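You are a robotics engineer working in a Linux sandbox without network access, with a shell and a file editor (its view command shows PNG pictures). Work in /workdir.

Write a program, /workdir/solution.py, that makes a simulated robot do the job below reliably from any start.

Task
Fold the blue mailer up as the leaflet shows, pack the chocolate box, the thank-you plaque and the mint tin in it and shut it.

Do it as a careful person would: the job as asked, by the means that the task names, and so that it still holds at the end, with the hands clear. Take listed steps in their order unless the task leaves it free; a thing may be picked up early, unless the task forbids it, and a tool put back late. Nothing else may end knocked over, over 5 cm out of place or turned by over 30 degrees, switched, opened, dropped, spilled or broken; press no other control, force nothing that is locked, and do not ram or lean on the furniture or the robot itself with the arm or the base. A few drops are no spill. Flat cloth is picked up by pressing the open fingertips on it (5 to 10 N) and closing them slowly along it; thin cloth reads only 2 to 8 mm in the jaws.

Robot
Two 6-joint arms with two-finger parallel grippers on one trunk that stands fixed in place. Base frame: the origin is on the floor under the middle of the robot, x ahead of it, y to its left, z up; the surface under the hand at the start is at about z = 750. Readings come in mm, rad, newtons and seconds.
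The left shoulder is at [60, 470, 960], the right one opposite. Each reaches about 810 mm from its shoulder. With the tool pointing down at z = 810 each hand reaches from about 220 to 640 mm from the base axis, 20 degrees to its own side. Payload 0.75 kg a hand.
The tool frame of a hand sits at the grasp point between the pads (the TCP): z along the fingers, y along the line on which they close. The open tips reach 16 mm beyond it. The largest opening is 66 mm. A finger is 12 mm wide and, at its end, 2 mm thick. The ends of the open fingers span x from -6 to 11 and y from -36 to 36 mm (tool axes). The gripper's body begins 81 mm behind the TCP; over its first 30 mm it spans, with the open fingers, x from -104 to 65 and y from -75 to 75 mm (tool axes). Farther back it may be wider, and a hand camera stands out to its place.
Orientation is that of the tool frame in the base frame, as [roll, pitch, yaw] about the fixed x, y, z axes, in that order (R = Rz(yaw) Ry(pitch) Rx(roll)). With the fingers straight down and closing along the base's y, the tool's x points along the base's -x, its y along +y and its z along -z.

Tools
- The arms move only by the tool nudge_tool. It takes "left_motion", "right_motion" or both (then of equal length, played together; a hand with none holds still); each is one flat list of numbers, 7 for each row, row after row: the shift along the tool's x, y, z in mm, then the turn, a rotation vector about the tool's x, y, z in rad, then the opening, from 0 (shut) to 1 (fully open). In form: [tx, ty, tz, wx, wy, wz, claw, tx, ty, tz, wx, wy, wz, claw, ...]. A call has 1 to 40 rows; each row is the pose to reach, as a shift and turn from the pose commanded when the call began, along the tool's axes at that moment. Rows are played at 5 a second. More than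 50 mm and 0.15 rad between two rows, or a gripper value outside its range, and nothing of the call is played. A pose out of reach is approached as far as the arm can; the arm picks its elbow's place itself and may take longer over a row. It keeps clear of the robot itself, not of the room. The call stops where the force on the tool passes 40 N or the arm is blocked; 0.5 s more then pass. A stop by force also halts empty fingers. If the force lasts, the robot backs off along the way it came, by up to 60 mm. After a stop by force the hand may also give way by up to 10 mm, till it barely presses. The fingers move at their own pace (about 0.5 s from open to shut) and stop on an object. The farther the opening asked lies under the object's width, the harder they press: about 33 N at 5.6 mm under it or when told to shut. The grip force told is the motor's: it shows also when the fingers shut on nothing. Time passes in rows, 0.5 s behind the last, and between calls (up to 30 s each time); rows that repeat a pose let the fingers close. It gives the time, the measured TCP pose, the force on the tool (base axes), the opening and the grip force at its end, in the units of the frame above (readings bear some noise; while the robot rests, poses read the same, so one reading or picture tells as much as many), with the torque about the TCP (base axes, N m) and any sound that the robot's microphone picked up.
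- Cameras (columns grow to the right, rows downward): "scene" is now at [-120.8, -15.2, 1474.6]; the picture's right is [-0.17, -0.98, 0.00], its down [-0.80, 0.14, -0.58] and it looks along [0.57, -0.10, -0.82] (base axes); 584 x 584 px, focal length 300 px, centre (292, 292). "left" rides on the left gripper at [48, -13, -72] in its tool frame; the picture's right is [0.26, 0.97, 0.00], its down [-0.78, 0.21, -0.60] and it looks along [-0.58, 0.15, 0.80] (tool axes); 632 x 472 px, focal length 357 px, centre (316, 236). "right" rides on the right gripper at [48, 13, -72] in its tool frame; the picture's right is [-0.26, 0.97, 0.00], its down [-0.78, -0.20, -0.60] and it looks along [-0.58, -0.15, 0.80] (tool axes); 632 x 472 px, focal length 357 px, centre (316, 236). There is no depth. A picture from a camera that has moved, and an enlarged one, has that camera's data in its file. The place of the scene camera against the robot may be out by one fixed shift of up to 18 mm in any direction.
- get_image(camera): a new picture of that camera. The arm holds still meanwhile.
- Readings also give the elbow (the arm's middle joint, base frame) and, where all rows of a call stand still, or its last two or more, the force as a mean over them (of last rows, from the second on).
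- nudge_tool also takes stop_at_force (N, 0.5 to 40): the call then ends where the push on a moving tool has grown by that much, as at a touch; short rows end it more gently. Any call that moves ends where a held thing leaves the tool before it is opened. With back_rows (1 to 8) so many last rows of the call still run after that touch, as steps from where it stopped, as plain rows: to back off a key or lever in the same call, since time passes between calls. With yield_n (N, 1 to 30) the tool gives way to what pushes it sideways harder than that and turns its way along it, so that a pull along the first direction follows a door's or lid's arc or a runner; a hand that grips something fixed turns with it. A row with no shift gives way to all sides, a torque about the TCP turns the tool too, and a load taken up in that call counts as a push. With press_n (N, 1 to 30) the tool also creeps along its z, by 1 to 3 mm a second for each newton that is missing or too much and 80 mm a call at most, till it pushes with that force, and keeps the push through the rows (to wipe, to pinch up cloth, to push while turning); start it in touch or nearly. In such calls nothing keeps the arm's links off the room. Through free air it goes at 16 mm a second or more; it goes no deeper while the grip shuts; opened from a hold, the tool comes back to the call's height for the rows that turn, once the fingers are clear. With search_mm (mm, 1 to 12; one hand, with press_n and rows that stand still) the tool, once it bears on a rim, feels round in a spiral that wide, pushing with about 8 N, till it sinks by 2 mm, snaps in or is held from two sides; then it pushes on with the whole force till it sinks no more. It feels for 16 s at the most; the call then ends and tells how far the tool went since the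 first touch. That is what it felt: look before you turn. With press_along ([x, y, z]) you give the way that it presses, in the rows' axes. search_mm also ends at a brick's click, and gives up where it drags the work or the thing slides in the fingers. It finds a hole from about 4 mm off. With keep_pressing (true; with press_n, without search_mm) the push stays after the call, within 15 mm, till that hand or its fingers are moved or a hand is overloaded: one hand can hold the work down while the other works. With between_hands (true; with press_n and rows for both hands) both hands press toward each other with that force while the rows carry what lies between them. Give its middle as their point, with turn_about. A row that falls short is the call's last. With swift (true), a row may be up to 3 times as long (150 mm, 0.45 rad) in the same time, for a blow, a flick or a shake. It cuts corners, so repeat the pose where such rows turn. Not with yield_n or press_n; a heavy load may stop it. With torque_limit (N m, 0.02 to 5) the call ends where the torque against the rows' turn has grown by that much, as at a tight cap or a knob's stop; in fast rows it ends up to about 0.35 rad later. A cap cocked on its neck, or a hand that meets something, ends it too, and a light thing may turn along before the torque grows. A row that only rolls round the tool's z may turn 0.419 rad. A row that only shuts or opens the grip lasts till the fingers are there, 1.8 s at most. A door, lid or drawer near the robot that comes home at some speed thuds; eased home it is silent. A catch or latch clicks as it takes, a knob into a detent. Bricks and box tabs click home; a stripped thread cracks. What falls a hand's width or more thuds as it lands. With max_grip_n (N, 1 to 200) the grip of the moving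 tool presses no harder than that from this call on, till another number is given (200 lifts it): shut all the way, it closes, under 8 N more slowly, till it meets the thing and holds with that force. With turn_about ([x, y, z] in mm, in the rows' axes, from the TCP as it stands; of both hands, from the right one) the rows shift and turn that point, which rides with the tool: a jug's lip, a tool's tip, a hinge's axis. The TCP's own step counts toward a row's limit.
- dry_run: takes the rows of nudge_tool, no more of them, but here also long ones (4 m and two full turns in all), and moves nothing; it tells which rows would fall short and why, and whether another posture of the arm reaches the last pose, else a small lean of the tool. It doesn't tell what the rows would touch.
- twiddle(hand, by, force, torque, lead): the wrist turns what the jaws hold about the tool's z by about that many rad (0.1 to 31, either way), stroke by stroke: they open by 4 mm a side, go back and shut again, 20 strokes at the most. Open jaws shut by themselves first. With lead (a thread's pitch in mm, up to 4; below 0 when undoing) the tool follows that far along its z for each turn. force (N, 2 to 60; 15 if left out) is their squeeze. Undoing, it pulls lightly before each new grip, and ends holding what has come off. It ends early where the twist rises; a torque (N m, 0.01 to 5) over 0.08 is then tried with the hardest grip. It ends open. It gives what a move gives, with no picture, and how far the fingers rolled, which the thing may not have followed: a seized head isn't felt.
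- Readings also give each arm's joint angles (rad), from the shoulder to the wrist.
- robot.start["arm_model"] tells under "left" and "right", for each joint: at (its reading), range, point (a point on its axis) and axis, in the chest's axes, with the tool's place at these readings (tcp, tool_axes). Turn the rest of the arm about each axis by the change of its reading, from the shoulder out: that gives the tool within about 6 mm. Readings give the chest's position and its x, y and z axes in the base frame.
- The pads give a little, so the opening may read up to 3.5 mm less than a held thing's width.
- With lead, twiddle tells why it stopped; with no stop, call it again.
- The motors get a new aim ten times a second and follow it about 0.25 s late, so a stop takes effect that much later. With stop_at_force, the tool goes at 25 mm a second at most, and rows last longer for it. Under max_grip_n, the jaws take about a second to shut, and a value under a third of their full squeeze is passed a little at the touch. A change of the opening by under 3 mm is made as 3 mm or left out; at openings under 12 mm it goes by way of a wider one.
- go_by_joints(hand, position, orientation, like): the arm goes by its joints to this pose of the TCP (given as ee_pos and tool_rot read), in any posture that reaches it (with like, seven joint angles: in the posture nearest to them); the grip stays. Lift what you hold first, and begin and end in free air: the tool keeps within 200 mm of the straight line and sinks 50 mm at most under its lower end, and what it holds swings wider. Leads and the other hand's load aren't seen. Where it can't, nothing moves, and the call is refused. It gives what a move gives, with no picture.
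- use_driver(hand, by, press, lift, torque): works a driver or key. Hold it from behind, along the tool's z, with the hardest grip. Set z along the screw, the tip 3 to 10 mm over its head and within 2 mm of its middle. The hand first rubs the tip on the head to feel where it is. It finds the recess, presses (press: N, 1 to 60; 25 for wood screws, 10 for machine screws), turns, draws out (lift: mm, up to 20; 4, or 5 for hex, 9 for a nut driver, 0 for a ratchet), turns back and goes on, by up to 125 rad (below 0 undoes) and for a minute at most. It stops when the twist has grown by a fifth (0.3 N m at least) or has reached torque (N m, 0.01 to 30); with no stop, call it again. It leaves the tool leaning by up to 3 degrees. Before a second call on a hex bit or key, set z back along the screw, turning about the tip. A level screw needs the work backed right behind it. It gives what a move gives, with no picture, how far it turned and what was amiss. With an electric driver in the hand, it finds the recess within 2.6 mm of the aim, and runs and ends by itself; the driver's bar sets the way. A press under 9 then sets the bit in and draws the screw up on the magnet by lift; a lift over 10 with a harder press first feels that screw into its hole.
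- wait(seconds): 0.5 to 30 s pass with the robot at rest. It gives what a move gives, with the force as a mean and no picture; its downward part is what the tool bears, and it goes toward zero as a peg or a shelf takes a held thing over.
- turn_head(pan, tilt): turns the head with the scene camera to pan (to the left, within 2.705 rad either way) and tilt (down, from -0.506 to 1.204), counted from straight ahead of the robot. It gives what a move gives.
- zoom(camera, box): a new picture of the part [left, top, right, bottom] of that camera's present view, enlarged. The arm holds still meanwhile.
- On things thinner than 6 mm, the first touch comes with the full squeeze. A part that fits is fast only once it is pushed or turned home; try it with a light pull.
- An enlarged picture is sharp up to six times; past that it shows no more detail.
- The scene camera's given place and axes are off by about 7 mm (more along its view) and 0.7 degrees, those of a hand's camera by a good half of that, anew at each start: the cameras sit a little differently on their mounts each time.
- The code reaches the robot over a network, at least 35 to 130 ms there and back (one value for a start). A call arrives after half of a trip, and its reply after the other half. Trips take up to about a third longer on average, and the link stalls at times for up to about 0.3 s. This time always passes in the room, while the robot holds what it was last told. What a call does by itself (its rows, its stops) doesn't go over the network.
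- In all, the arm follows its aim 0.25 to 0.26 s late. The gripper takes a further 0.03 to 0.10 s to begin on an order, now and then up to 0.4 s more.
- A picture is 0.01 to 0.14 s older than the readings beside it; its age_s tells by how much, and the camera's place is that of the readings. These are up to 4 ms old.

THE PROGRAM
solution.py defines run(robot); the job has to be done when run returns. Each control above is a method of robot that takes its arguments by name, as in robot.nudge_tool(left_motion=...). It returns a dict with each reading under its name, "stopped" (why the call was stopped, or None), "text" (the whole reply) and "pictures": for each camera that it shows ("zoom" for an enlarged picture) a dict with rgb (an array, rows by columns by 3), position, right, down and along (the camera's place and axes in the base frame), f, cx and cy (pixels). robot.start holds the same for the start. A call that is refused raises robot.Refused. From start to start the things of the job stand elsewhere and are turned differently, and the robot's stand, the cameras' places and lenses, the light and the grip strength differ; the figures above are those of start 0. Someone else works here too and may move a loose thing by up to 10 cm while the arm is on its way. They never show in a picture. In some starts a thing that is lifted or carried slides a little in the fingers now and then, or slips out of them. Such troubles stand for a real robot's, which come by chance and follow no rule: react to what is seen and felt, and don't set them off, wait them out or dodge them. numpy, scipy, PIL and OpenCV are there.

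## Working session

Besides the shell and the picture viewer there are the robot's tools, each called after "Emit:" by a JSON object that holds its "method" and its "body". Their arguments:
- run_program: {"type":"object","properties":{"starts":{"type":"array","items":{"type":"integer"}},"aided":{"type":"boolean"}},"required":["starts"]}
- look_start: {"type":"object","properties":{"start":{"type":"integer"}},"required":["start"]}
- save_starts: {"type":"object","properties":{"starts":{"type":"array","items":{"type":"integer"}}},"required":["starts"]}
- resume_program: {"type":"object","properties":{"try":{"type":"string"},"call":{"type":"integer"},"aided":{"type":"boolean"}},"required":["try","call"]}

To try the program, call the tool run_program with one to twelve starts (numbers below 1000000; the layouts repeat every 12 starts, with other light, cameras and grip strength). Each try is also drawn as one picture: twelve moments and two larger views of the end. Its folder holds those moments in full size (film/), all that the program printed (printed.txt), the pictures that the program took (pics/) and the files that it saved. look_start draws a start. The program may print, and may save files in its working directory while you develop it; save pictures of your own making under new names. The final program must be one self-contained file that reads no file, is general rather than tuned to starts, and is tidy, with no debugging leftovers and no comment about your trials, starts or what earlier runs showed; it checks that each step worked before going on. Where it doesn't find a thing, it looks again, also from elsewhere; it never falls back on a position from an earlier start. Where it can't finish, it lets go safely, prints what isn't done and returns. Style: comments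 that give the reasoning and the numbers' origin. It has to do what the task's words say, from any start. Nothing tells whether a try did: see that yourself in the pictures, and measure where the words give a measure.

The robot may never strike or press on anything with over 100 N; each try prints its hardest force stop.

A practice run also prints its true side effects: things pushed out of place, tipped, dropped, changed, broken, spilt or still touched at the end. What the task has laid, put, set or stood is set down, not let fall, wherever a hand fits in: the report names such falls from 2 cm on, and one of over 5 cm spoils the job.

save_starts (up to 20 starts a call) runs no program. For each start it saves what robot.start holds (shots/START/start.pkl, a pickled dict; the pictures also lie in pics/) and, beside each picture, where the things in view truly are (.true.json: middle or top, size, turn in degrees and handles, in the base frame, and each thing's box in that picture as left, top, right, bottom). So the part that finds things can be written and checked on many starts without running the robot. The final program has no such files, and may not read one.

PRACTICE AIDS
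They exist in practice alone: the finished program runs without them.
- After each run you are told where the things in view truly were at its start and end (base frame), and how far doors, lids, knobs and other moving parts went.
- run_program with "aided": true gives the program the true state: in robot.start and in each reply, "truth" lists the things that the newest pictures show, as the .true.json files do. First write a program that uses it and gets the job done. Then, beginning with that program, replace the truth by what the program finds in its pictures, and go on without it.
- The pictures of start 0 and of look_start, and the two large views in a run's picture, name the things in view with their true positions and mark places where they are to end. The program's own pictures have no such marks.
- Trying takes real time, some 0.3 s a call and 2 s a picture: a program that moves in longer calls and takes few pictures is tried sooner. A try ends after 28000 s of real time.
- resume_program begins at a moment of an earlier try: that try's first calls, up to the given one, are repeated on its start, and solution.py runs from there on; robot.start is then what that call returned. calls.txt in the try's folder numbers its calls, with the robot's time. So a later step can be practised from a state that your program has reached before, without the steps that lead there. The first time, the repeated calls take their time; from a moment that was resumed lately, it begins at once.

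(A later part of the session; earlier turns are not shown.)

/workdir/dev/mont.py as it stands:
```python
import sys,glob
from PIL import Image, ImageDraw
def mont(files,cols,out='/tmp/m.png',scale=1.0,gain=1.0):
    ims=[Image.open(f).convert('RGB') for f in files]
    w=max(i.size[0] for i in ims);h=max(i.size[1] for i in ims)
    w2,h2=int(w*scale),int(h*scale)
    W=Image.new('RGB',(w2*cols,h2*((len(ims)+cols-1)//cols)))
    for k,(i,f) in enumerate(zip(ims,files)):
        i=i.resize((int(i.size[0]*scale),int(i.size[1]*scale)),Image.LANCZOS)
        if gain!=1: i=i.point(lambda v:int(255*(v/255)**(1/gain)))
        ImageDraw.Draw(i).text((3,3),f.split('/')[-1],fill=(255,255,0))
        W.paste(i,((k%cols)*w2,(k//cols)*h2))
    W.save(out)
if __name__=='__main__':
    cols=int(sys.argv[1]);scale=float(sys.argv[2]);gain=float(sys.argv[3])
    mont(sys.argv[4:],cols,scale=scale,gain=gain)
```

Emit:
{"method": "resume_program", "body": {"try": "runs/009_start2", "call": 14, "aided": true}}

```text
start 2: the program ran to its end; ended at 57 s after 22 calls; force stops 0; side effects: gift box is still touched; picture: runs/012_start2/film.png
truly, at the start (base frame, mm): blue mailer middle [346.0, -65.0, 751.0], turned -74.0 degrees; chocolate box middle [434.0, 375.0, 758.0], turned -63.0 degrees; blue mailer inside top [350.0, -64.0, 753.0], turned -74.0 degrees; thank-you plaque middle [287.0, -351.0, 758.0], turned -83.0 degrees; mint tin middle [449.0, -361.0, 758.0], turned -79.0 degrees; blue mailer left outer wall middle [309.0, 66.0, 751.0], turned to -0.0 degrees (shut 90.0, open 0.0); blue mailer left back ear middle [402.0, 76.0, 751.0], turned to 0.0 degrees (shut 90.0, open 0.0); blue mailer right inner wall middle [405.0, -274.0, 751.0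], turned to 0.0 degrees (shut 90.0, open 0.0); blue mailer left wall top middle [297.0, 105.0, 751.0], turned to 0.0 degrees (shut 90.0, open 0.0); blue mailer back wall middle [436.0, -39.0, 751.0], turned to -0.0 degrees (shut 90.0, open 0.0); blue mailer right wall top middle [394.0, -235.0, 751.0], turned to 0.0 degrees (shut 90.0, open 0.0); blue mailer left inner wall middle [286.0, 144.0, 751.0], turned to 0.0 degrees (shut 90.0, open 0.0); blue mailer left front ear middle [224.0, 25.0, 751.0], turned to -0.0 degrees (shut 90.0, open 0.0); blue mailer left lid wing middle [493.0, 96.0, 751.0], turned to 0.0 degrees (shut 90.0, open 0.0); blue mailer front wall middle [256.0, -91.0, 751.0], turned to -0.0 degrees (shut 90.0, open 0.0); blue mailer right outer wall middle [383.0, -196.0, 751.0], turned to -0.0 degrees (shut 90.0, open 0.0)
truly, at the end (base frame, mm): blue mailer middle [385.0, -16.0, 751.0], turned -85.0 degrees; chocolate box middle [434.0, 375.0, 758.0], turned -63.0 degrees; blue mailer inside top [389.0, -16.0, 753.0], turned -85.0 degrees; thank-you plaque middle [287.0, -351.0, 758.0], turned -83.0 degrees; mint tin middle [449.0, -361.0, 758.0], turned -79.0 degrees; blue mailer left back ear middle [468.0, 111.0, 752.0], turned to -0.0 degrees (shut 90.0, open 0.0); blue mailer right outer wall middle [397.0, -152.0, 751.0], turned to 0.0 degrees (shut 90.0, open 0.0); blue mailer left wall top middle [371.0, 160.0, 752.0], turned to 0.2 degrees (shut 90.0, open 0.0); blue mailer left outer wall middle [374.0, 119.0, 752.0], turned to 0.1 degrees (shut 90.0, open 0.0); blue mailer left inner wall middle [367.0, 200.0, 752.0], turned to -0.0 degrees (shut 90.0, open 0.0); blue mailer right front ear middle [303.0, -144.0, 752.0], turned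 to 0.0 degrees (shut 90.0, open 0.0); blue mailer front wall middle [292.0, -24.0, 752.0], turned to 0.0 degrees (shut 90.0, open 0.0); blue mailer right back ear middle [488.0, -129.0, 752.0], turned to 0.0 degrees (shut 90.0, open 0.0); blue mailer right wall top middle [400.0, -193.0, 752.0], turned to 0.4 degrees (shut 90.0, open 0.0); blue mailer back wall middle [479.0, -9.0, 751.0], turned to 0.0 degrees (shut 90.0, open 0.0); blue mailer left lid wing middle [561.0, 114.0, 752.0], turned to 0.0 degrees (shut 90.0, open 0.0)
truly, parts that move: blue mailer left outer wall turns from 90 (shut) to 0 (open) degrees: -0 at the start, -0 to 0.2 on the way, 0.1 at the end; blue mailer left back ear turns from 90 (shut) to 0 (open) degrees: 0 at the start, 0 to 0 on the way, -0 at the end; blue mailer right inner wall turns from 90 (shut) to 0 (open) degrees: 0 at the start, 0 to 0 on the way, -0 at the end; blue mailer left wall top turns from 90 (shut) to 0 (open) degrees: 0 at the start, 0 to 0.3 on the way, 0.2 at the end; blue mailer back wall turns from 90 (shut) to 0 (open) degrees: -0 at the start, -0 to -0 on the way, 0 at the end; blue mailer right wall top turns from 90 (shut) to 0 (open) degrees: 0 at the start, 0 to 0.4 on the way, 0.4 at the end; blue mailer left inner wall turns from 90 (shut) to 0 (open) degrees: 0 at the start, 0 to 0 on the way, -0 at the end; blue mailer left front ear turns from 90 (shut) to 0 (open) degrees: -0 at the start, -0 to -0 on the way, 0 at the end
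[15]  l tip [ 87.6 157.   40.8] err [-0.4 -3.   0.8] rot [-0.6  0.3 -0. ] F [ 1.1 -0.   2.4] w 0.0
[15]  r tip [ -1.5 -60.1  39.2] err [-1.5 -0.1 -0.8] rot [-0.2  0.1  0.1] F [-5.6 -5.3 -0.3] w 0.0
[16]  l tip [ 86.7 159.6  15.4] err [-1.3 -0.4  0.4] rot [ 0.1  0.3 -0.1] F [-4.5  3.3  3.6] w 0.0
[16]  r tip [ -1.9 -59.9  15.6] err [-1.9  0.1  0.6] rot [-0.2  0.1  0.2] F [0.7 0.5 3. ] w 0.0
left [0.473, 0.604, 0.0, 1.878, 1.307, 0.473, -0.356] bias [ 0.06  0.13 -0.01 -0.11 -0.28  0.47]
right [0.826, 0.649, 0.0, 1.58, 0.152, 0.714, -0.183] bias [-0.17 -0.12 -0.11  0.74 -0.14 -0.63]
[17] down l tip [ 88.1 156.1   0.7] err [ 0.1  0.1 -0.3] rot [-0.1  0.   0.2] F [-7.4  6.1  8.6] w 0.0
[17] down r tip [ -2.7 -62.5   3.6] err [-2.7 -2.5 -0.4] rot [-0.7  0.5  0.3] F [-5.3 -5.3 21.5] w 0.0
[18] poke l tip [ 88.3 147.    0.8] err [ 0.3  0.  -0.2] rot [-0.1 -0.   0.4] F [-6.7 10.5  4.8] w 0.0
[20]  box [384.0, -17.0, 751.0] 5.0 tilt 0 bw=0 fw=0 lbe=-0 liw=-0 lwing=0 low=0 lwt=0 rbe=0 rfe=0 row=0 rwt=0
[21] 20 l tip [ 75.3 130.8  17.9] err [-12.7 -12.9  -1.2] rot [-0.4  0.9 -1.2] F [ 0.5 -0.4 -5.9] w 0.0
[22]  box [385.0, -17.0, 751.0] 5.0 tilt 0 bw=0 fw=0 lbe=-0 liw=-0 lwing=0 low=0 lwt=0 rbe=0 rfe=0 row=0 rwt=0
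[23] 50 l tip [ 75.3 119.9  34.7] err [-12.7  -8.5  -6.5] rot [-0.2  0.8 -1.2] F [-1.   1.2 -5.1] w 0.0
[24]  box [385.0, -17.0, 751.0] 5.0 tilt 0 bw=0 fw=0 lbe=-0 liw=-0 lwing=0 low=0 lwt=0 rbe=0 rfe=0 row=0 rwt=0
[26]  box [385.0, -17.0, 751.0] 5.0 tilt 0 bw=0 fw=0 lbe=-0 liw=-0 lwing=0 low=0 lwt=0 rbe=0 rfe=0 row=0 rwt=0
[28]  box [385.0, -17.0, 751.0] 5.0 tilt 0 bw=0 fw=0 lbe=-0 liw=-0 lwing=0 low=0 lwt=0 rbe=0 rfe=0 row=0 rwt=0
[30]  box [385.0, -17.0, 751.0] 5.0 tilt 0 bw=0 fw=0 lbe=-0 liw=-0 lwing=0 low=0 lwt=0 rbe=0 rfe=0 row=0 rwt=0
[32]  box [385.0, -17.0, 751.0] 5.0 tilt 0 bw=0 fw=0 lbe=-0 lwing=0 low=0 lwt=0 lid=-0 rbe=0 rfe=0 row=0 rwt=0
[34]  box [385.0, -17.0, 751.0] 5.0 tilt 0 bw=0 fw=0 lbe=-0 liw=-0 lwing=0 low=0 lwt=0 rbe=0 rfe=0 row=0 rwt=0
[36]  box [385.0, -16.0, 751.0] 5.0 tilt 0 bw=0 fw=0 lbe=-0 liw=-0 lwing=0 low=0 lwt=0 rbe=0 rfe=0 row=0 rwt=0
```

```bash
cd /workdir; python3 dev/mont.py 5 0.55 1.5 $(ls runs/012_start2/pics/*zoom.png | tail -n +2)
```

```text
(no output)
```

View /tmp/m.png

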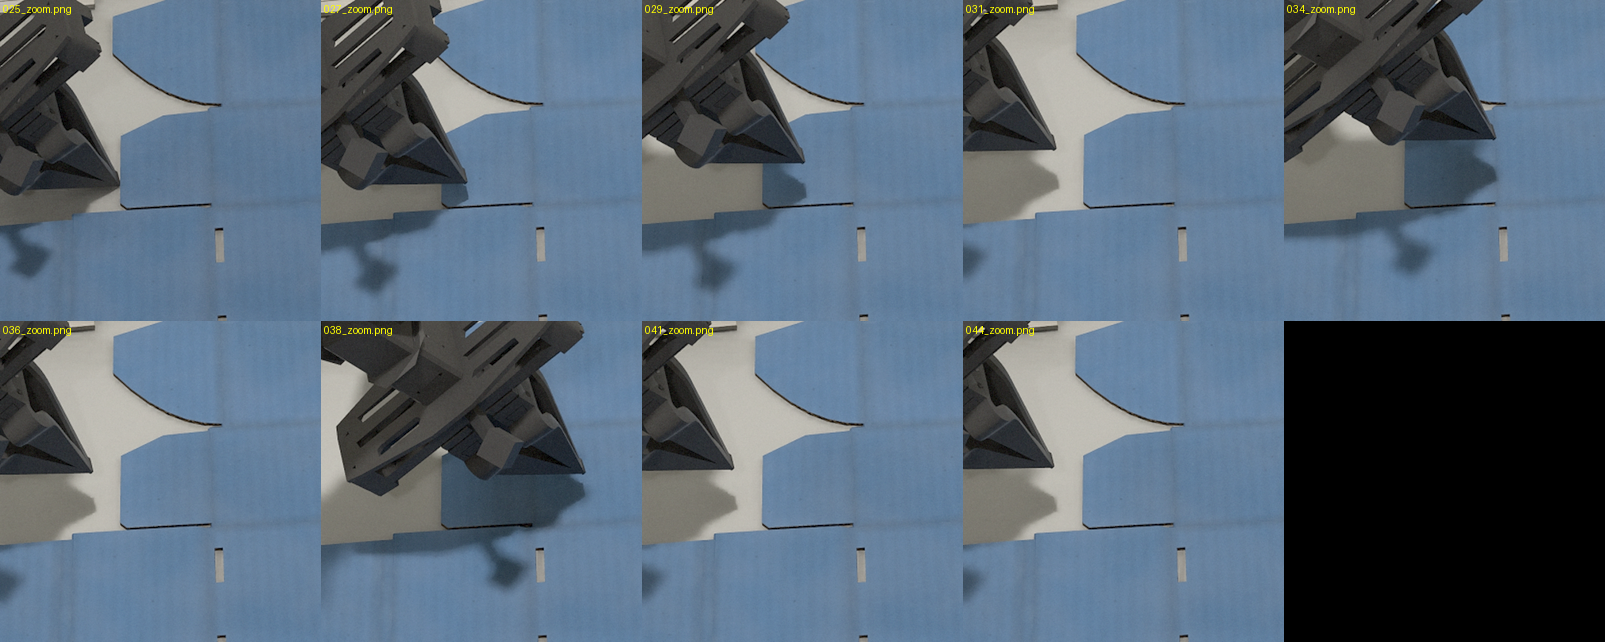

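```bash
cd /workdir; ls; ls dev runs; cat dev/mot1.py
```

```text
dev
pics
runs
shots
solution.py
start0
dev:
base0.py
geom.py
jerr.py
kin.py
lib.py
mk.py
mont.py
mot0.py
mot1.py
rect.py
vis0.py

runs:
002_start2
003_start2
004_start2
005_start2
006_start2
007_start2
008_start2
009_start2
010_start2
011_start2
012_start2
import cv2
TIP=np.array([3.6,0,15.4]); TABLE=750.
LAG=np.radians([0.08,0.56,0.38,0.25,0.22,0.15])
KP=np.array([50,265,227,14,45,10.4])
def proj(p,X):
    d=np.asarray(X)-p['position']; z=d@p['along']
    return np.stack([p['cx']+p['f']*(d@p['right'])/z, p['cy']+p['f']*(d@p['down'])/z],-1)
def aim(direction,xhint):
    z=unit(direction); x=unit(np.asarray(xhint,float)-z*(z@xhint)); return np.c_[x,np.cross(z,x),z]
def tool(h,az,tilt,roll=0):
    """fingers lean by tilt from straight down, pointing toward azimuth az; roll 0: rail level, hand camera underneath"""
    return Rz(az)@Ry(-tilt)@DOWN@Rz(roll)
class Dev:
    def __init__(s, robot, state=None):
        s.r = robot; s.last = robot.start; s.log=[]; s.n=0
        s.cmd = {h: (np.array(robot.start[h+'_ee_pos']), rpy(robot.start[h+'_tool_rot'])) for h in HANDS}
        s.claw = {h: robot.start[h+'_width']/66 for h in HANDS}
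        s.off={'left':np.radians([-1.09,-0.31,0.58,2.97,0.67,-1.64]),'right':np.radians([1.77,0.34,-0.35,-6.45,-0.26,1.83])}
        s.shift={'left':np.array([5.5,-1.8,-0.9]),'right':np.array([-3.2,6.3,-1.])}
        s.qw={h:joints(s.last,h) for h in HANDS}; s.dir={h:np.zeros(6) for h in HANDS}
        s.c=np.zeros(3); s.Rb=np.eye(3); s.bias={h:np.zeros(6) for h in HANDS}; s.F={h:np.zeros(3) for h in HANDS}
        if state: s.__dict__.update(pickle.loads(state))
    def state(s): return pickle.dumps({k:getattr(s,k) for k in ('cmd','claw','qw','dir','c','Rb','n','off','shift','bias','F')})
    def call(s,name,**kw):
        r=getattr(s.r,name)(**kw); s.n+=1
        if 'left_ee_pos' in r: s.last=r
        return r
    def note(s,**kw): s.log.append(dict(n=s.n,state=s.state(),r={k:v for k,v in s.last.items() if k not in('text','pictures')},**kw))
    def box(s,c,yaw): s.c=np.array([c[0],c[1],TABLE]); s.Rb=Rz(yaw)
    def qread(s,h): return ik(h,np.array(s.last[h+'_ee_pos']),rpy(s.last[h+'_tool_rot']),joints(s.last,h))
    def tip_of(s,h,q):
        P,R=fk(h,q+s.off[h]); return s.Rb.T@(P+s.shift[h]+R@TIP-s.c), s.Rb.T@R
    def at(s,h): return s.tip_of(h,s.qread(h))
    def want(s,h): return s.tip_of(h,s.qw[h])
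    def solve(s,h,T,R,near):
        R=s.Rb@R; q=ik(h,s.c+s.Rb@np.asarray(T,float)-R@TIP-s.shift[h],R,near+s.off[h])
        if q is None or not within(q-s.off[h],0.02): raise RuntimeError(f'{h} cannot reach {np.round(T)} {q}')
        return q-s.off[h]
    def sync(s,h,T,R):
        q=s.solve(h,T,R,s.qw[h]); P,Rr=fk(h,q)
        like=q*(np.array([-1,1,1,-1,1,-1]) if h=='left' else 1)
        s.call('go_by_joints',hand=h,position=[float(x) for x in P],orientation=[float(x) for x in Rot.from_matrix(Rr).as_euler('xyz')],like=[float(x) for x in np.insert(like,2,0)])
        s.dir[h]=np.sign(q-s.qw[h]); s.qw[h]=q; s.cmd[h]=(P,Rr); s.note(kind='sync')
    def run(s,kw={},**ways):
        """ways: hand -> list of (tip, R, claw, rows); rows may be None"""
        paths={}
        for h,way in ways.items():
            T0,R0=s.want(h); q=s.qw[h]; path=[]; F0=s.F[h]
            for T,R,c,*n in way:
                T=np.array(T,float); R=R0 if R is None else R; w=rotvec(R0.T@R)
                F=np.array(n[1],float) if len(n)>1 else np.zeros(3)
                n=n[0] if n and n[0] else max(1,int(np.ceil(np.linalg.norm(T-T0)/30)),int(np.ceil(np.linalg.norm(w)/0.11)))
                for i in range(1,n+1):
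                    q=s.solve(h,T0+(T-T0)*i/n,R0@rotmat(w*i/n),q); path.append((q,c,F0+(F-F0)*i/n))
                T0,R0,F0=T,R,F
            paths[h]=path
        n=max(len(p) for p in paths.values())
        for i in range(0,n,40):
            args={}
            for h,p in paths.items():
                p=list(p)+[p[-1]]*(n-len(p)); p0,R0=s.cmd[h]; rows=[]
                for q,c,F in p[i:i+40]:
                    s.dir[h]=np.clip(s.dir[h]+(q-s.qw[h])/np.radians(0.15),-1,1); s.qw[h]=q
                    P,R,ax,pt=chain(h,q); s.F[h]=F
                    P,R=fk(h,q+LAG*s.dir[h]+s.bias[h]+np.cross(ax,P+R@TIP-pt)@(s.Rb@F)/1000/KP)
                    rows+=list(R0.T@(P-p0))+list(rotvec(R0.T@R))+[c]
                args[h+'_motion']=[float(x) for x in rows]; s.cmd[h]=(P,R); s.claw[h]=c
            s.call('nudge_tool',**args,**kw); s.note(kind='move',hands=list(paths))
            extra=[l for l in s.last['text'].split('\n') if 'sound' in l or 'hear' in l or 'click' in l]
            if extra: print(s.n,extra)
            if s.last['stopped']: 
                print('STOPPED',s.last['stopped'])
                for h in paths: s.cmd[h]=(np.array(s.last[h+'_ee_pos']),rpy(s.last[h+'_tool_rot'])); s.qw[h]=s.qread(h); s.dir[h]*=0; s.bias[h]*=0; s.F[h]=np.zeros(3)
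                s.note(kind='stop'); break
        return s.last
    def jway(s,h,T,R,c):
        q0=s.qw[h]; q1=s.solve(h,T,R,np.array([0,0,1,0,1,0.]))
        for n in range(1,200):
            path=[s.tip_of(h,q0+(q1-q0)*i/n) for i in range(n+1)]
            if all(np.linalg.norm(a[0]-b[0])<35 and np.linalg.norm(rotvec(a[1].T@b[1]))<0.12 for a,b in zip(path,path[1:])): break
        return [(T,R,c,1) for T,R in path[1:]]
    def learn(s,*hands,gain=0.5):
        for h in hands or HANDS: s.bias[h]=s.bias[h]+gain*np.array([.5,1,1,1,1,1])*(s.qw[h]-s.qread(h))
        s.note(kind='learn')
    def qs(s):
        for h in HANDS: print(h,s.last[h+'_joint angles'],'bias',np.degrees(s.bias[h]).round(2))
    def pic(s,cam,box=None):
        r=s.call('get_image',camera=cam) if box is None else s.call('zoom',camera=cam,box=[float(b) for b in box])
        p=r['pictures'][cam if box is None else 'zoom']
        if cam=='scene' and box is None: s.scene=p
        s.note(kind='pic',cam=cam,pic=p,truth=r.get('truth')); s.truth=r.get('truth') or []
        return p
    def view(s,at=(0,0,30),half=200,tag=''):
        if not hasattr(s,'scene'): s.pic('scene')
        X=s.c+s.Rb@np.array(at,float); q=proj(s.scene,X); w=half*s.scene['f']/((X-s.scene['position'])@s.scene['along'])
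        s.pic('scene',[q[0]-w,q[1]-w,q[0]+w,q[1]+w]); s.angles(tag)
    def angles(s,tag=''):
        short=lambda n:''.join(w[0] for w in n.split()[2:]) if 'lid' not in n else n[12:].replace('left ','l').replace('right ','r').replace('lid wing','wing')
        out=[f"{short(t['name'])}={t['now']:.0f}" for t in sorted(s.truth,key=lambda t:t['name']) if 'now' in t]
        b=[f"box {t['centre']} {t['yaw']+90} tilt {t['tilt']}" for t in s.truth if t['name']=='blue mailer']
        print(f'[{s.n}]',tag,*b,*out)
    def show(s,tag='',hands=HANDS):
        for h in hands:
            T,R=s.at(h); Tw,Rw=s.want(h)
            print(f'[{s.n}]',tag,h[0],'tip',T.round(1),'err',(T-Tw).round(1),'rot',np.degrees(rotvec(R@Rw.T)).round(1),'F',(s.Rb.T@s.last[h+'_contact_force']).round(1),'w',s.last[h+'_width'])
def run(robot):
    np.set_printoptions(suppress=True,linewidth=200)
    D=Dev(robot,STATE)
    try: main(D)
    finally: pickle.dump(D.log,open('log.pkl','wb'))
```

```bash
cd /workdir; cat dev/kin.py dev/mk.py dev/vis0.py dev/mot0.py dev/mont.py dev/rect.py dev/lib.py; cat /tmp/e.py
```

```text
import numpy as np, pickle, json
from scipy.spatial.transform import Rotation as Rot

def rpy(r): return Rot.from_euler('xyz', r).as_matrix()
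def rx(a): c,s=np.cos(a),np.sin(a); return np.array([[1,0,0],[0,c,-s],[0,s,c]])
def ry(a): c,s=np.cos(a),np.sin(a); return np.array([[c,0,s],[0,1,0],[-s,0,c]])
def rz(a): c,s=np.cos(a),np.sin(a); return np.array([[c,-s,0],[s,c,0],[0,0,1]])
def Rz(a): return rz(np.radians(a))
def Ry(a): return ry(np.radians(a))
def Rx(a): return rx(np.radians(a))
def unit(v): v=np.asarray(v,float); return v/np.linalg.norm(v)
def rotvec(R): return Rot.from_matrix(R).as_rotvec()
def rotmat(w): return Rot.from_rotvec(w).as_matrix()
DOWN = np.array([[-1.,0,0],[0,1,0],[0,0,-1]])
HANDS=('left','right')
SIDE={'left':1,'right':-1}
UPPER=np.array([59.55,0,300.]); FORE=300.; HAND=199.7
Q_LO=np.array([-3.054,-1.815,0.035,-3.054,-1.832,-3.054]); Q_HI=np.array([3.054,1.221,3.106,3.054,2.199,3.054])
FLANGE=np.array([[0,0,1.],[0,1,0],[-1,0,0]])
def shoulder(h): return np.array([60.,470.*SIDE[h],960.])
def joints(r,h):
    """read joint angles, all counted as on the right arm"""
    q=np.array(r[h+'_joint angles'])[[0,1,3,4,5,6]]
    return q*np.array([-1,1,1,-1,1,-1]) if h=='left' else q
def chain(h,q):
    S=shoulder(h); R1=rz(q[0]); R2=R1@ry(q[1]); E=S+R2@UPPER
    R3=R2@ry(q[2]-np.pi/2); W=E+R3[:,0]*FORE; R4=R3@rx(q[3]); R5=R4@ry(q[4]); R6=R5@rx(q[5])
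    P=W+R6[:,0]*HAND
    axes=np.array([[0,0,1.],R1[:,1],R1[:,1],R3[:,0],R4[:,1],R5[:,0]]); pts=np.array([S,S,E,W,W,W])
    return P,R6@FLANGE,axes,pts
def fk(h,q): return chain(h,q)[:2]
def jac(h,q):
    P,R,a,p=chain(h,q); return np.r_[np.cross(a,P-p).T,a.T]
def ik(h,P,R,near=None):
    S=shoulder(h); W=np.asarray(P)-R[:,2]*HAND-S
    q1=np.arctan2(W[1],W[0]); r=np.hypot(W[0],W[1]); d=np.linalg.norm(W); L=np.linalg.norm(UPPER)
    if d>L+FORE-0.01 or d<30: return None
    b=np.arctan2(UPPER[0],UPPER[2])
    up=np.arctan2(r,W[2])-np.arccos((L*L+d*d-FORE**2)/(2*L*d))
    q2=up-b; q3=np.pi-np.arccos((L*L+FORE**2-d*d)/(2*L*FORE))+b
    M=(rz(q1)@ry(q2+q3-np.pi/2)).T@R@FLANGE.T
    q5=np.arccos(np.clip(M[0,0],-1,1)); q4=np.arctan2(M[1,0],-M[2,0]); q6=np.arctan2(M[0,1],M[0,2])
    q=np.array([q1,q2,q3,q4,q5,q6])
    if near is not None:
        alt=q+[0,0,0,np.pi,-2*q5,np.pi]
        c=[]
        for k in (q,alt):
            k=k.copy(); k[[3,5]]=near[[3,5]]+(k[[3,5]]-near[[3,5]]+np.pi)%(2*np.pi)-np.pi; c.append(k)
        q=min(c,key=lambda k:np.abs(k-near).sum())
    return q
def within(q,m=0.03): return q is not None and (q>Q_LO+m).all() and (q<Q_HI-m).all()
import sys,pickle,glob
exp=sys.argv[1]; state=None
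if len(sys.argv)>2:
    d=glob.glob(f'/workdir/runs/{int(sys.argv[2]):03d}_*')[0]; log=pickle.load(open(d+'/log.pkl','rb')); n=int(sys.argv[3])
    e=[e for e in log if e['n']==n][-1]; state=e['state']; print(d,n,e['kind'])
open('/workdir/solution.py','w').write(open('/workdir/dev/kin.py').read()+open('/workdir/dev/mot1.py').read()+f'STATE={state!r}\n'+open(exp).read())
from scipy import ndimage as ndi
from scipy.optimize import least_squares
HALF=[(-130.5,11),(-130.5,94.9),(-128.5,94.9),(-127,121),(-113.5,146.5),(-63,146.5),(-59.3,143),None,
 (-57.5,146.5),(-57.5,173.3),(-53.5,173.3),(-50.7,251.5),None,(-17,251.5),(17,251.5),None,(50.7,251.5),(53.5,173.3),(57.5,173.3),(57.5,146.5),None,
 (59.3,143),(63,146.5),(113.5,146.5),(127,121),(128.5,100),None,(134,100),(137.5,111),(146,124),(160,138),(178.5,152),(209.5,152),(231.5,87.2),(238.5,87.2),(238.5,82),(284,82),(295,79),(304,70.5),(307,59),(307,0)]
def outline(half=HALF,step=4):
    P=[];N=[];I=[]
    for s in (1,-1):
        pts=[(-130.5,11)]+list(half)
        for k,(a,b) in enumerate(zip(half,half[1:])):
            if a is None or b is None: continue
            a=np.array(a,float);b=np.array(b,float);L=np.linalg.norm(b-a)
            if L<6: continue
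            t=(b-a)/L; n=np.array([-t[1],t[0]])
            for f in np.linspace(2,L-2,max(1,int(L/step))):
                P.append((a+t*f)*[1,s]);N.append(n*[1,s]);I.append(k)
    return np.array(P),np.array(N),np.array(I)
def blueness(rgb):
    f=cv2.GaussianBlur(rgb.astype(np.float32),(0,0),0.7)
    return (f[...,2]-f[...,0])/(f[...,2]+f[...,0]+12), f
def sample(im,q): return ndi.map_coordinates(im,[q[...,1]-0.5,q[...,0]-0.5],order=1,mode='nearest')
def cam_of(p): return p['position'].copy(),np.c_[p['right'],p['down'],p['along']]
def with_cam(p,C,R):
    q=dict(p); q.update(position=C,right=R[:,0],down=R[:,1],along=R[:,2]); return q
def edge_search(p,B,F,X,Xn,reach):
    """blue inside, table outside"""
    q=proj(p,X); n=proj(p,X+Xn*0.5)-q
    t=proj(p,X+np.cross(Xn,[0,0,1.])*0.5)-q; t/=np.linalg.norm(t,axis=1)[:,None]
    n=n-t*(n*t).sum(1)[:,None]; n/=np.linalg.norm(n,axis=1)[:,None]
    s=np.arange(-reach-3,reach+3.01,0.5); Q=q[:,None]+n[:,None]*s[None,:,None]
    b=sample(B,Q); r=sample(F[...,0],Q)
    score=b[:,:-12]-b[:,12:]; 
    g=r[:,7:-5]-r[:,5:-7]
    ok=(score>0.17)&(b[:,12:]<0.12)&(r[:,12:]>r[:,:-12]*1.3)&(r[:,12:]>30)
    val=np.where(ok,g/(r[:,12:]+5),0)*(1-0.3*np.abs(s[6:-6])/reach); k=val.argmax(1); i=np.arange(len(k))
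    kk=np.clip(k,1,g.shape[1]-2); a,b_,c=g[i,kk-1],g[i,kk],g[i,kk+1]
    sub=np.clip(0.5*(a-c)/np.where(np.abs(a-2*b_+c)<1e-6,1,a-2*b_+c),-1,1)
    d=s[6:-6][kk]+0.5*sub
    H,W=B.shape; e=q+n*d[:,None]
    good=(val[i,k]>0.05)&(e[:,0]>4)&(e[:,0]<W-4)&(e[:,1]>4)&(e[:,1]<H-4)&((X-p['position'])@p['along']>20)
    return e,n,good
def fit_cam(p,c,Rb,top=752.6,half=HALF,reaches=(40,25,12,6,3,3)):
    B,F=blueness(p['rgb']); P,N,I=outline(half)
    X=np.c_[P,P[:,0]*0]@Rb.T+[c[0],c[1],top]; Xn=np.c_[N,N[:,0]*0]@Rb.T
    C,R=cam_of(p)
    for reach in reaches:
        pp=with_cam(p,C,R); Y=X.copy(); Y[((C-X)*Xn).sum(1)>0,2]=750.
        e,n,g=edge_search(pp,B,F,Y,Xn,reach)
        def res(x):
            r=((proj(with_cam(p,C+x[:3],rotmat(x[3:]*0.01)@R),Y[g])-e[g])*n[g]).sum(1)
            return np.r_[r,x[:3]*(0.3 if reach>15 else 0.001)]
        s=least_squares(res,np.zeros(6),loss='cauchy',f_scale=max(0.5,reach/5))
        C=C+s.x[:3]; R=rotmat(s.x[3:]*0.01)@R
    return C,R,dict(res=s.fun[:-3],I=I[g],P=P[g],N=N[g],Y=Y,e=e[g],cov=np.linalg.inv(s.jac.T@s.jac)*0.1,n=n[g],Yg=Y[g],Xn=Xn[g])
import cv2
def proj(p,X):
    d=np.asarray(X)-p['position']; z=d@p['along']
    return np.stack([p['cx']+p['f']*(d@p['right'])/z, p['cy']+p['f']*(d@p['down'])/z],-1)
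def aim(direction,xhint):
    z=unit(direction); x=unit(np.asarray(xhint,float)-z*(z@xhint)); return np.c_[x,np.cross(z,x),z]
class Arms:
    def __init__(s, robot):
        s.r = robot; s.last = robot.start; s.log=[]
        s.cmd = {h: (np.array(robot.start[h+'_ee_pos']), rpy(robot.start[h+'_tool_rot'])) for h in HANDS}
        s.claw = {h: robot.start[h+'_width']/66 for h in HANDS}
    def q(s,h): return ik(h,*s.cmd[h],joints(s.last,h))
    def play(s,paths,**kw):
        n=max(len(p) for p in paths.values())
        for i in range(0,n,40):
            args={}
            for h,p in paths.items():
                p=list(p)+[p[-1]]*(n-len(p)); p0,R0=s.cmd[h]; rows=[]
                for P,R,c in p[i:i+40]: rows+=list(R0.T@(P-p0))+list(rotvec(R0.T@R))+[c]
                args[h+'_motion']=[float(x) for x in rows]; s.cmd[h]=(np.array(P),R); s.claw[h]=c
            s.last=s.r.nudge_tool(**args,**kw)
            s.log.append(dict(kind='move',cmd=dict(s.cmd),r={k:v for k,v in s.last.items() if k not in('text','pictures')}))
            if s.last['stopped']: print('STOPPED',s.last['stopped']); break
        return s.last
    def line(s,h,P,R,c,step=40,astep=0.13,start=None):
        p0,R0=start or s.cmd[h]; P=np.array(P,float); w=rotvec(R0.T@R)
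        n=max(1,int(np.ceil(np.linalg.norm(P-p0)/step)),int(np.ceil(np.linalg.norm(w)/astep)))
        return [(p0+(P-p0)*i/n,R0@rotmat(w*i/n),c) for i in range(1,n+1)]
    def jline(s,h,q1,c):
        q0=s.q(h)
        for n in range(1,200):
            path=[fk(h,q0+(q1-q0)*i/n) for i in range(n+1)]
            if all(np.linalg.norm(a[0]-b[0])<40 and np.linalg.norm(rotvec(a[1].T@b[1]))<0.13 for a,b in zip(path,path[1:])): break
        return [(P,R,c) for P,R in path[1:]]
    def go(s,step=40,hold=0,kw={},**tg):
        paths={h:s.line(h,*t,step=step) for h,t in tg.items()}
        return s.play({h:p+[p[-1]]*hold for h,p in paths.items()},**kw)
    def pic(s,cam,box=None):
        r=s.r.get_image(camera=cam) if box is None else s.r.zoom(camera=cam,box=[float(b) for b in box])
        p=r['pictures'][cam if box is None else 'zoom']
        s.log.append(dict(kind='pic',cam=cam,pic=p,truth=r.get('truth'),cmd=dict(s.cmd),r={k:v for k,v in s.last.items() if k not in('text','pictures')}))
        return p
    def show(s,h,tag=''):
        p,R=s.cmd[h]
        print(tag,h,'cmd',p.round(1),'err',(np.array(s.last[h+'_ee_pos'])-p).round(1),'rot',np.degrees(rotvec(rpy(s.last[h+'_tool_rot'])@R.T)).round(1),'F',s.last[h+'_contact_force'])
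import sys,glob
from PIL import Image, ImageDraw
def mont(files,cols,out='/tmp/m.png',scale=1.0,gain=1.0):
    ims=[Image.open(f).convert('RGB') for f in files]
    w=max(i.size[0] for i in ims);h=max(i.size[1] for i in ims)
    w2,h2=int(w*scale),int(h*scale)
    W=Image.new('RGB',(w2*cols,h2*((len(ims)+cols-1)//cols)))
    for k,(i,f) in enumerate(zip(ims,files)):
        i=i.resize((int(i.size[0]*scale),int(i.size[1]*scale)),Image.LANCZOS)
        if gain!=1: i=i.point(lambda v:int(255*(v/255)**(1/gain)))
        ImageDraw.Draw(i).text((3,3),f.split('/')[-1],fill=(255,255,0))
        W.paste(i,((k%cols)*w2,(k//cols)*h2))
    W.save(out)
if __name__=='__main__':
    cols=int(sys.argv[1]);scale=float(sys.argv[2]);gain=float(sys.argv[3])
    mont(sys.argv[4:],cols,scale=scale,gain=gain)
import json,glob,numpy as np,cv2
from PIL import Image
def load(f):
    p={k:(np.array(v) if isinstance(v,list) else v) for k,v in json.load(open(f.replace('.png','.json'))).items()}
    p['rgb']=np.array(Image.open(f).convert('RGB')); return p
def proj(p,X):
    d=np.asarray(X)-p['position']; z=d@p['along']
    return np.stack([p['cx']+p['f']*(d@p['right'])/z, p['cy']+p['f']*(d@p['down'])/z],-1)
if __name__=='__main__':
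    fs=sorted(glob.glob('runs/003_start2/pics/*zoom.png'))[1:6]
    print(open(fs[1].replace('.png','.json')).read())
    a=np.radians(15.8); c=np.array([346,-65.])
    s=3
    u=np.arange(320,-150,-1/s); v=np.arange(280,-280,-1/s)
    U,V=np.meshgrid(u,v,indexing='ij')
    X=np.stack([c[0]+U*np.cos(a)-V*np.sin(a),c[1]+U*np.sin(a)+V*np.cos(a),U*0+752.6],-1)
    out=np.zeros(U.shape+(3,),np.uint8)
    for f in fs:
        p=load(f); q=proj(p,X).astype(np.float32)-0.5
        im=cv2.remap(p['rgb'],q[...,0],q[...,1],cv2.INTER_CUBIC)
        ok=(q>1).all(-1)&(q<582).all(-1); out[ok]=im[ok]
    np.save('/tmp/rect.npy',out)
    out=(255*(out/255.)**0.6).astype(np.uint8)
    for uu in range(-150,321,50):
        y=int((320-uu)*s); cv2.line(out,(0,y),(out.shape[1],y),(255,255,0),1); cv2.putText(out,str(uu),(2,y-2),0,0.5,(255,0,0))
    for vv in range(-250,281,50):
        x=int((280-vv)*s); cv2.line(out,(x,0),(x,out.shape[0]),(255,255,0),1); cv2.putText(out,str(vv),(x+2,14),0,0.5,(255,0,0))
    Image.fromarray(out).save('/tmp/a.png')
for f in ('kin','mot0','vis0'): exec(open(f'/workdir/dev/{f}.py').read())
from PIL import Image
np.set_printoptions(suppress=True,linewidth=200)
def main(D):
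    D.box([381,-17],6)
    RL=tool('left',-80,38,-90); RR=tool('right',50,12)
    U=88
    D.run(left=D.jway('left',[U,160,40],RL,0),right=[([0,-60,40],RR,0)]); D.show(); D.learn()
    D.run(left=[([U,160,15],RL,0)],right=[([0,-60,15],RR,0)]); D.show(); D.learn(); D.qs()
    D.run(left=[([U,156,1],RL,0,3,[0,0,-1])],right=[([0,-60,4],RR,0,3,[0,0,-8])]); D.show('down')
    D.run(left=[([U,147,1],RL,0,4,[0,-4,-0.5])]); D.show('poke',['left'])
    V=([U,120,20],90)
    D.view(*V)
    def arc(a,r,Fr=0,Ft=0,n=1):
        a=np.radians(a); e=np.array([0,np.cos(a),np.sin(a)]); t=np.array([0,-np.sin(a),np.cos(a)])
        return (np.array([U,94.9,1.4])+r*e,RL,0,n,-Fr*e+Ft*t)
    D.run(left=[arc(a,52,4,1) for a in (4,8,12,16,20)]); D.show('20',['left'])
    D.view(*V)
    D.run(left=[arc(a,52,4,1) for a in (26,32,38,44,50)]); D.show('50',['left'])
    D.view(*V)
    back=[([U,160,40],RL,0)]
    D.run(left=back); D.view(*V)
    D.run(left=[arc(10,40,n=3)]+[arc(a,40,0,1) for a in range(20,91,10)]); D.view(*V)
    D.run(left=back); D.view(*V)
    D.run(left=[arc(40,40,n=3)]+[arc(a,40,0,1) for a in range(50,141,10)]); D.view(*V)
    D.run(left=back); D.view(*V)
    D.call('wait',seconds=20); D.view(*V)
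```

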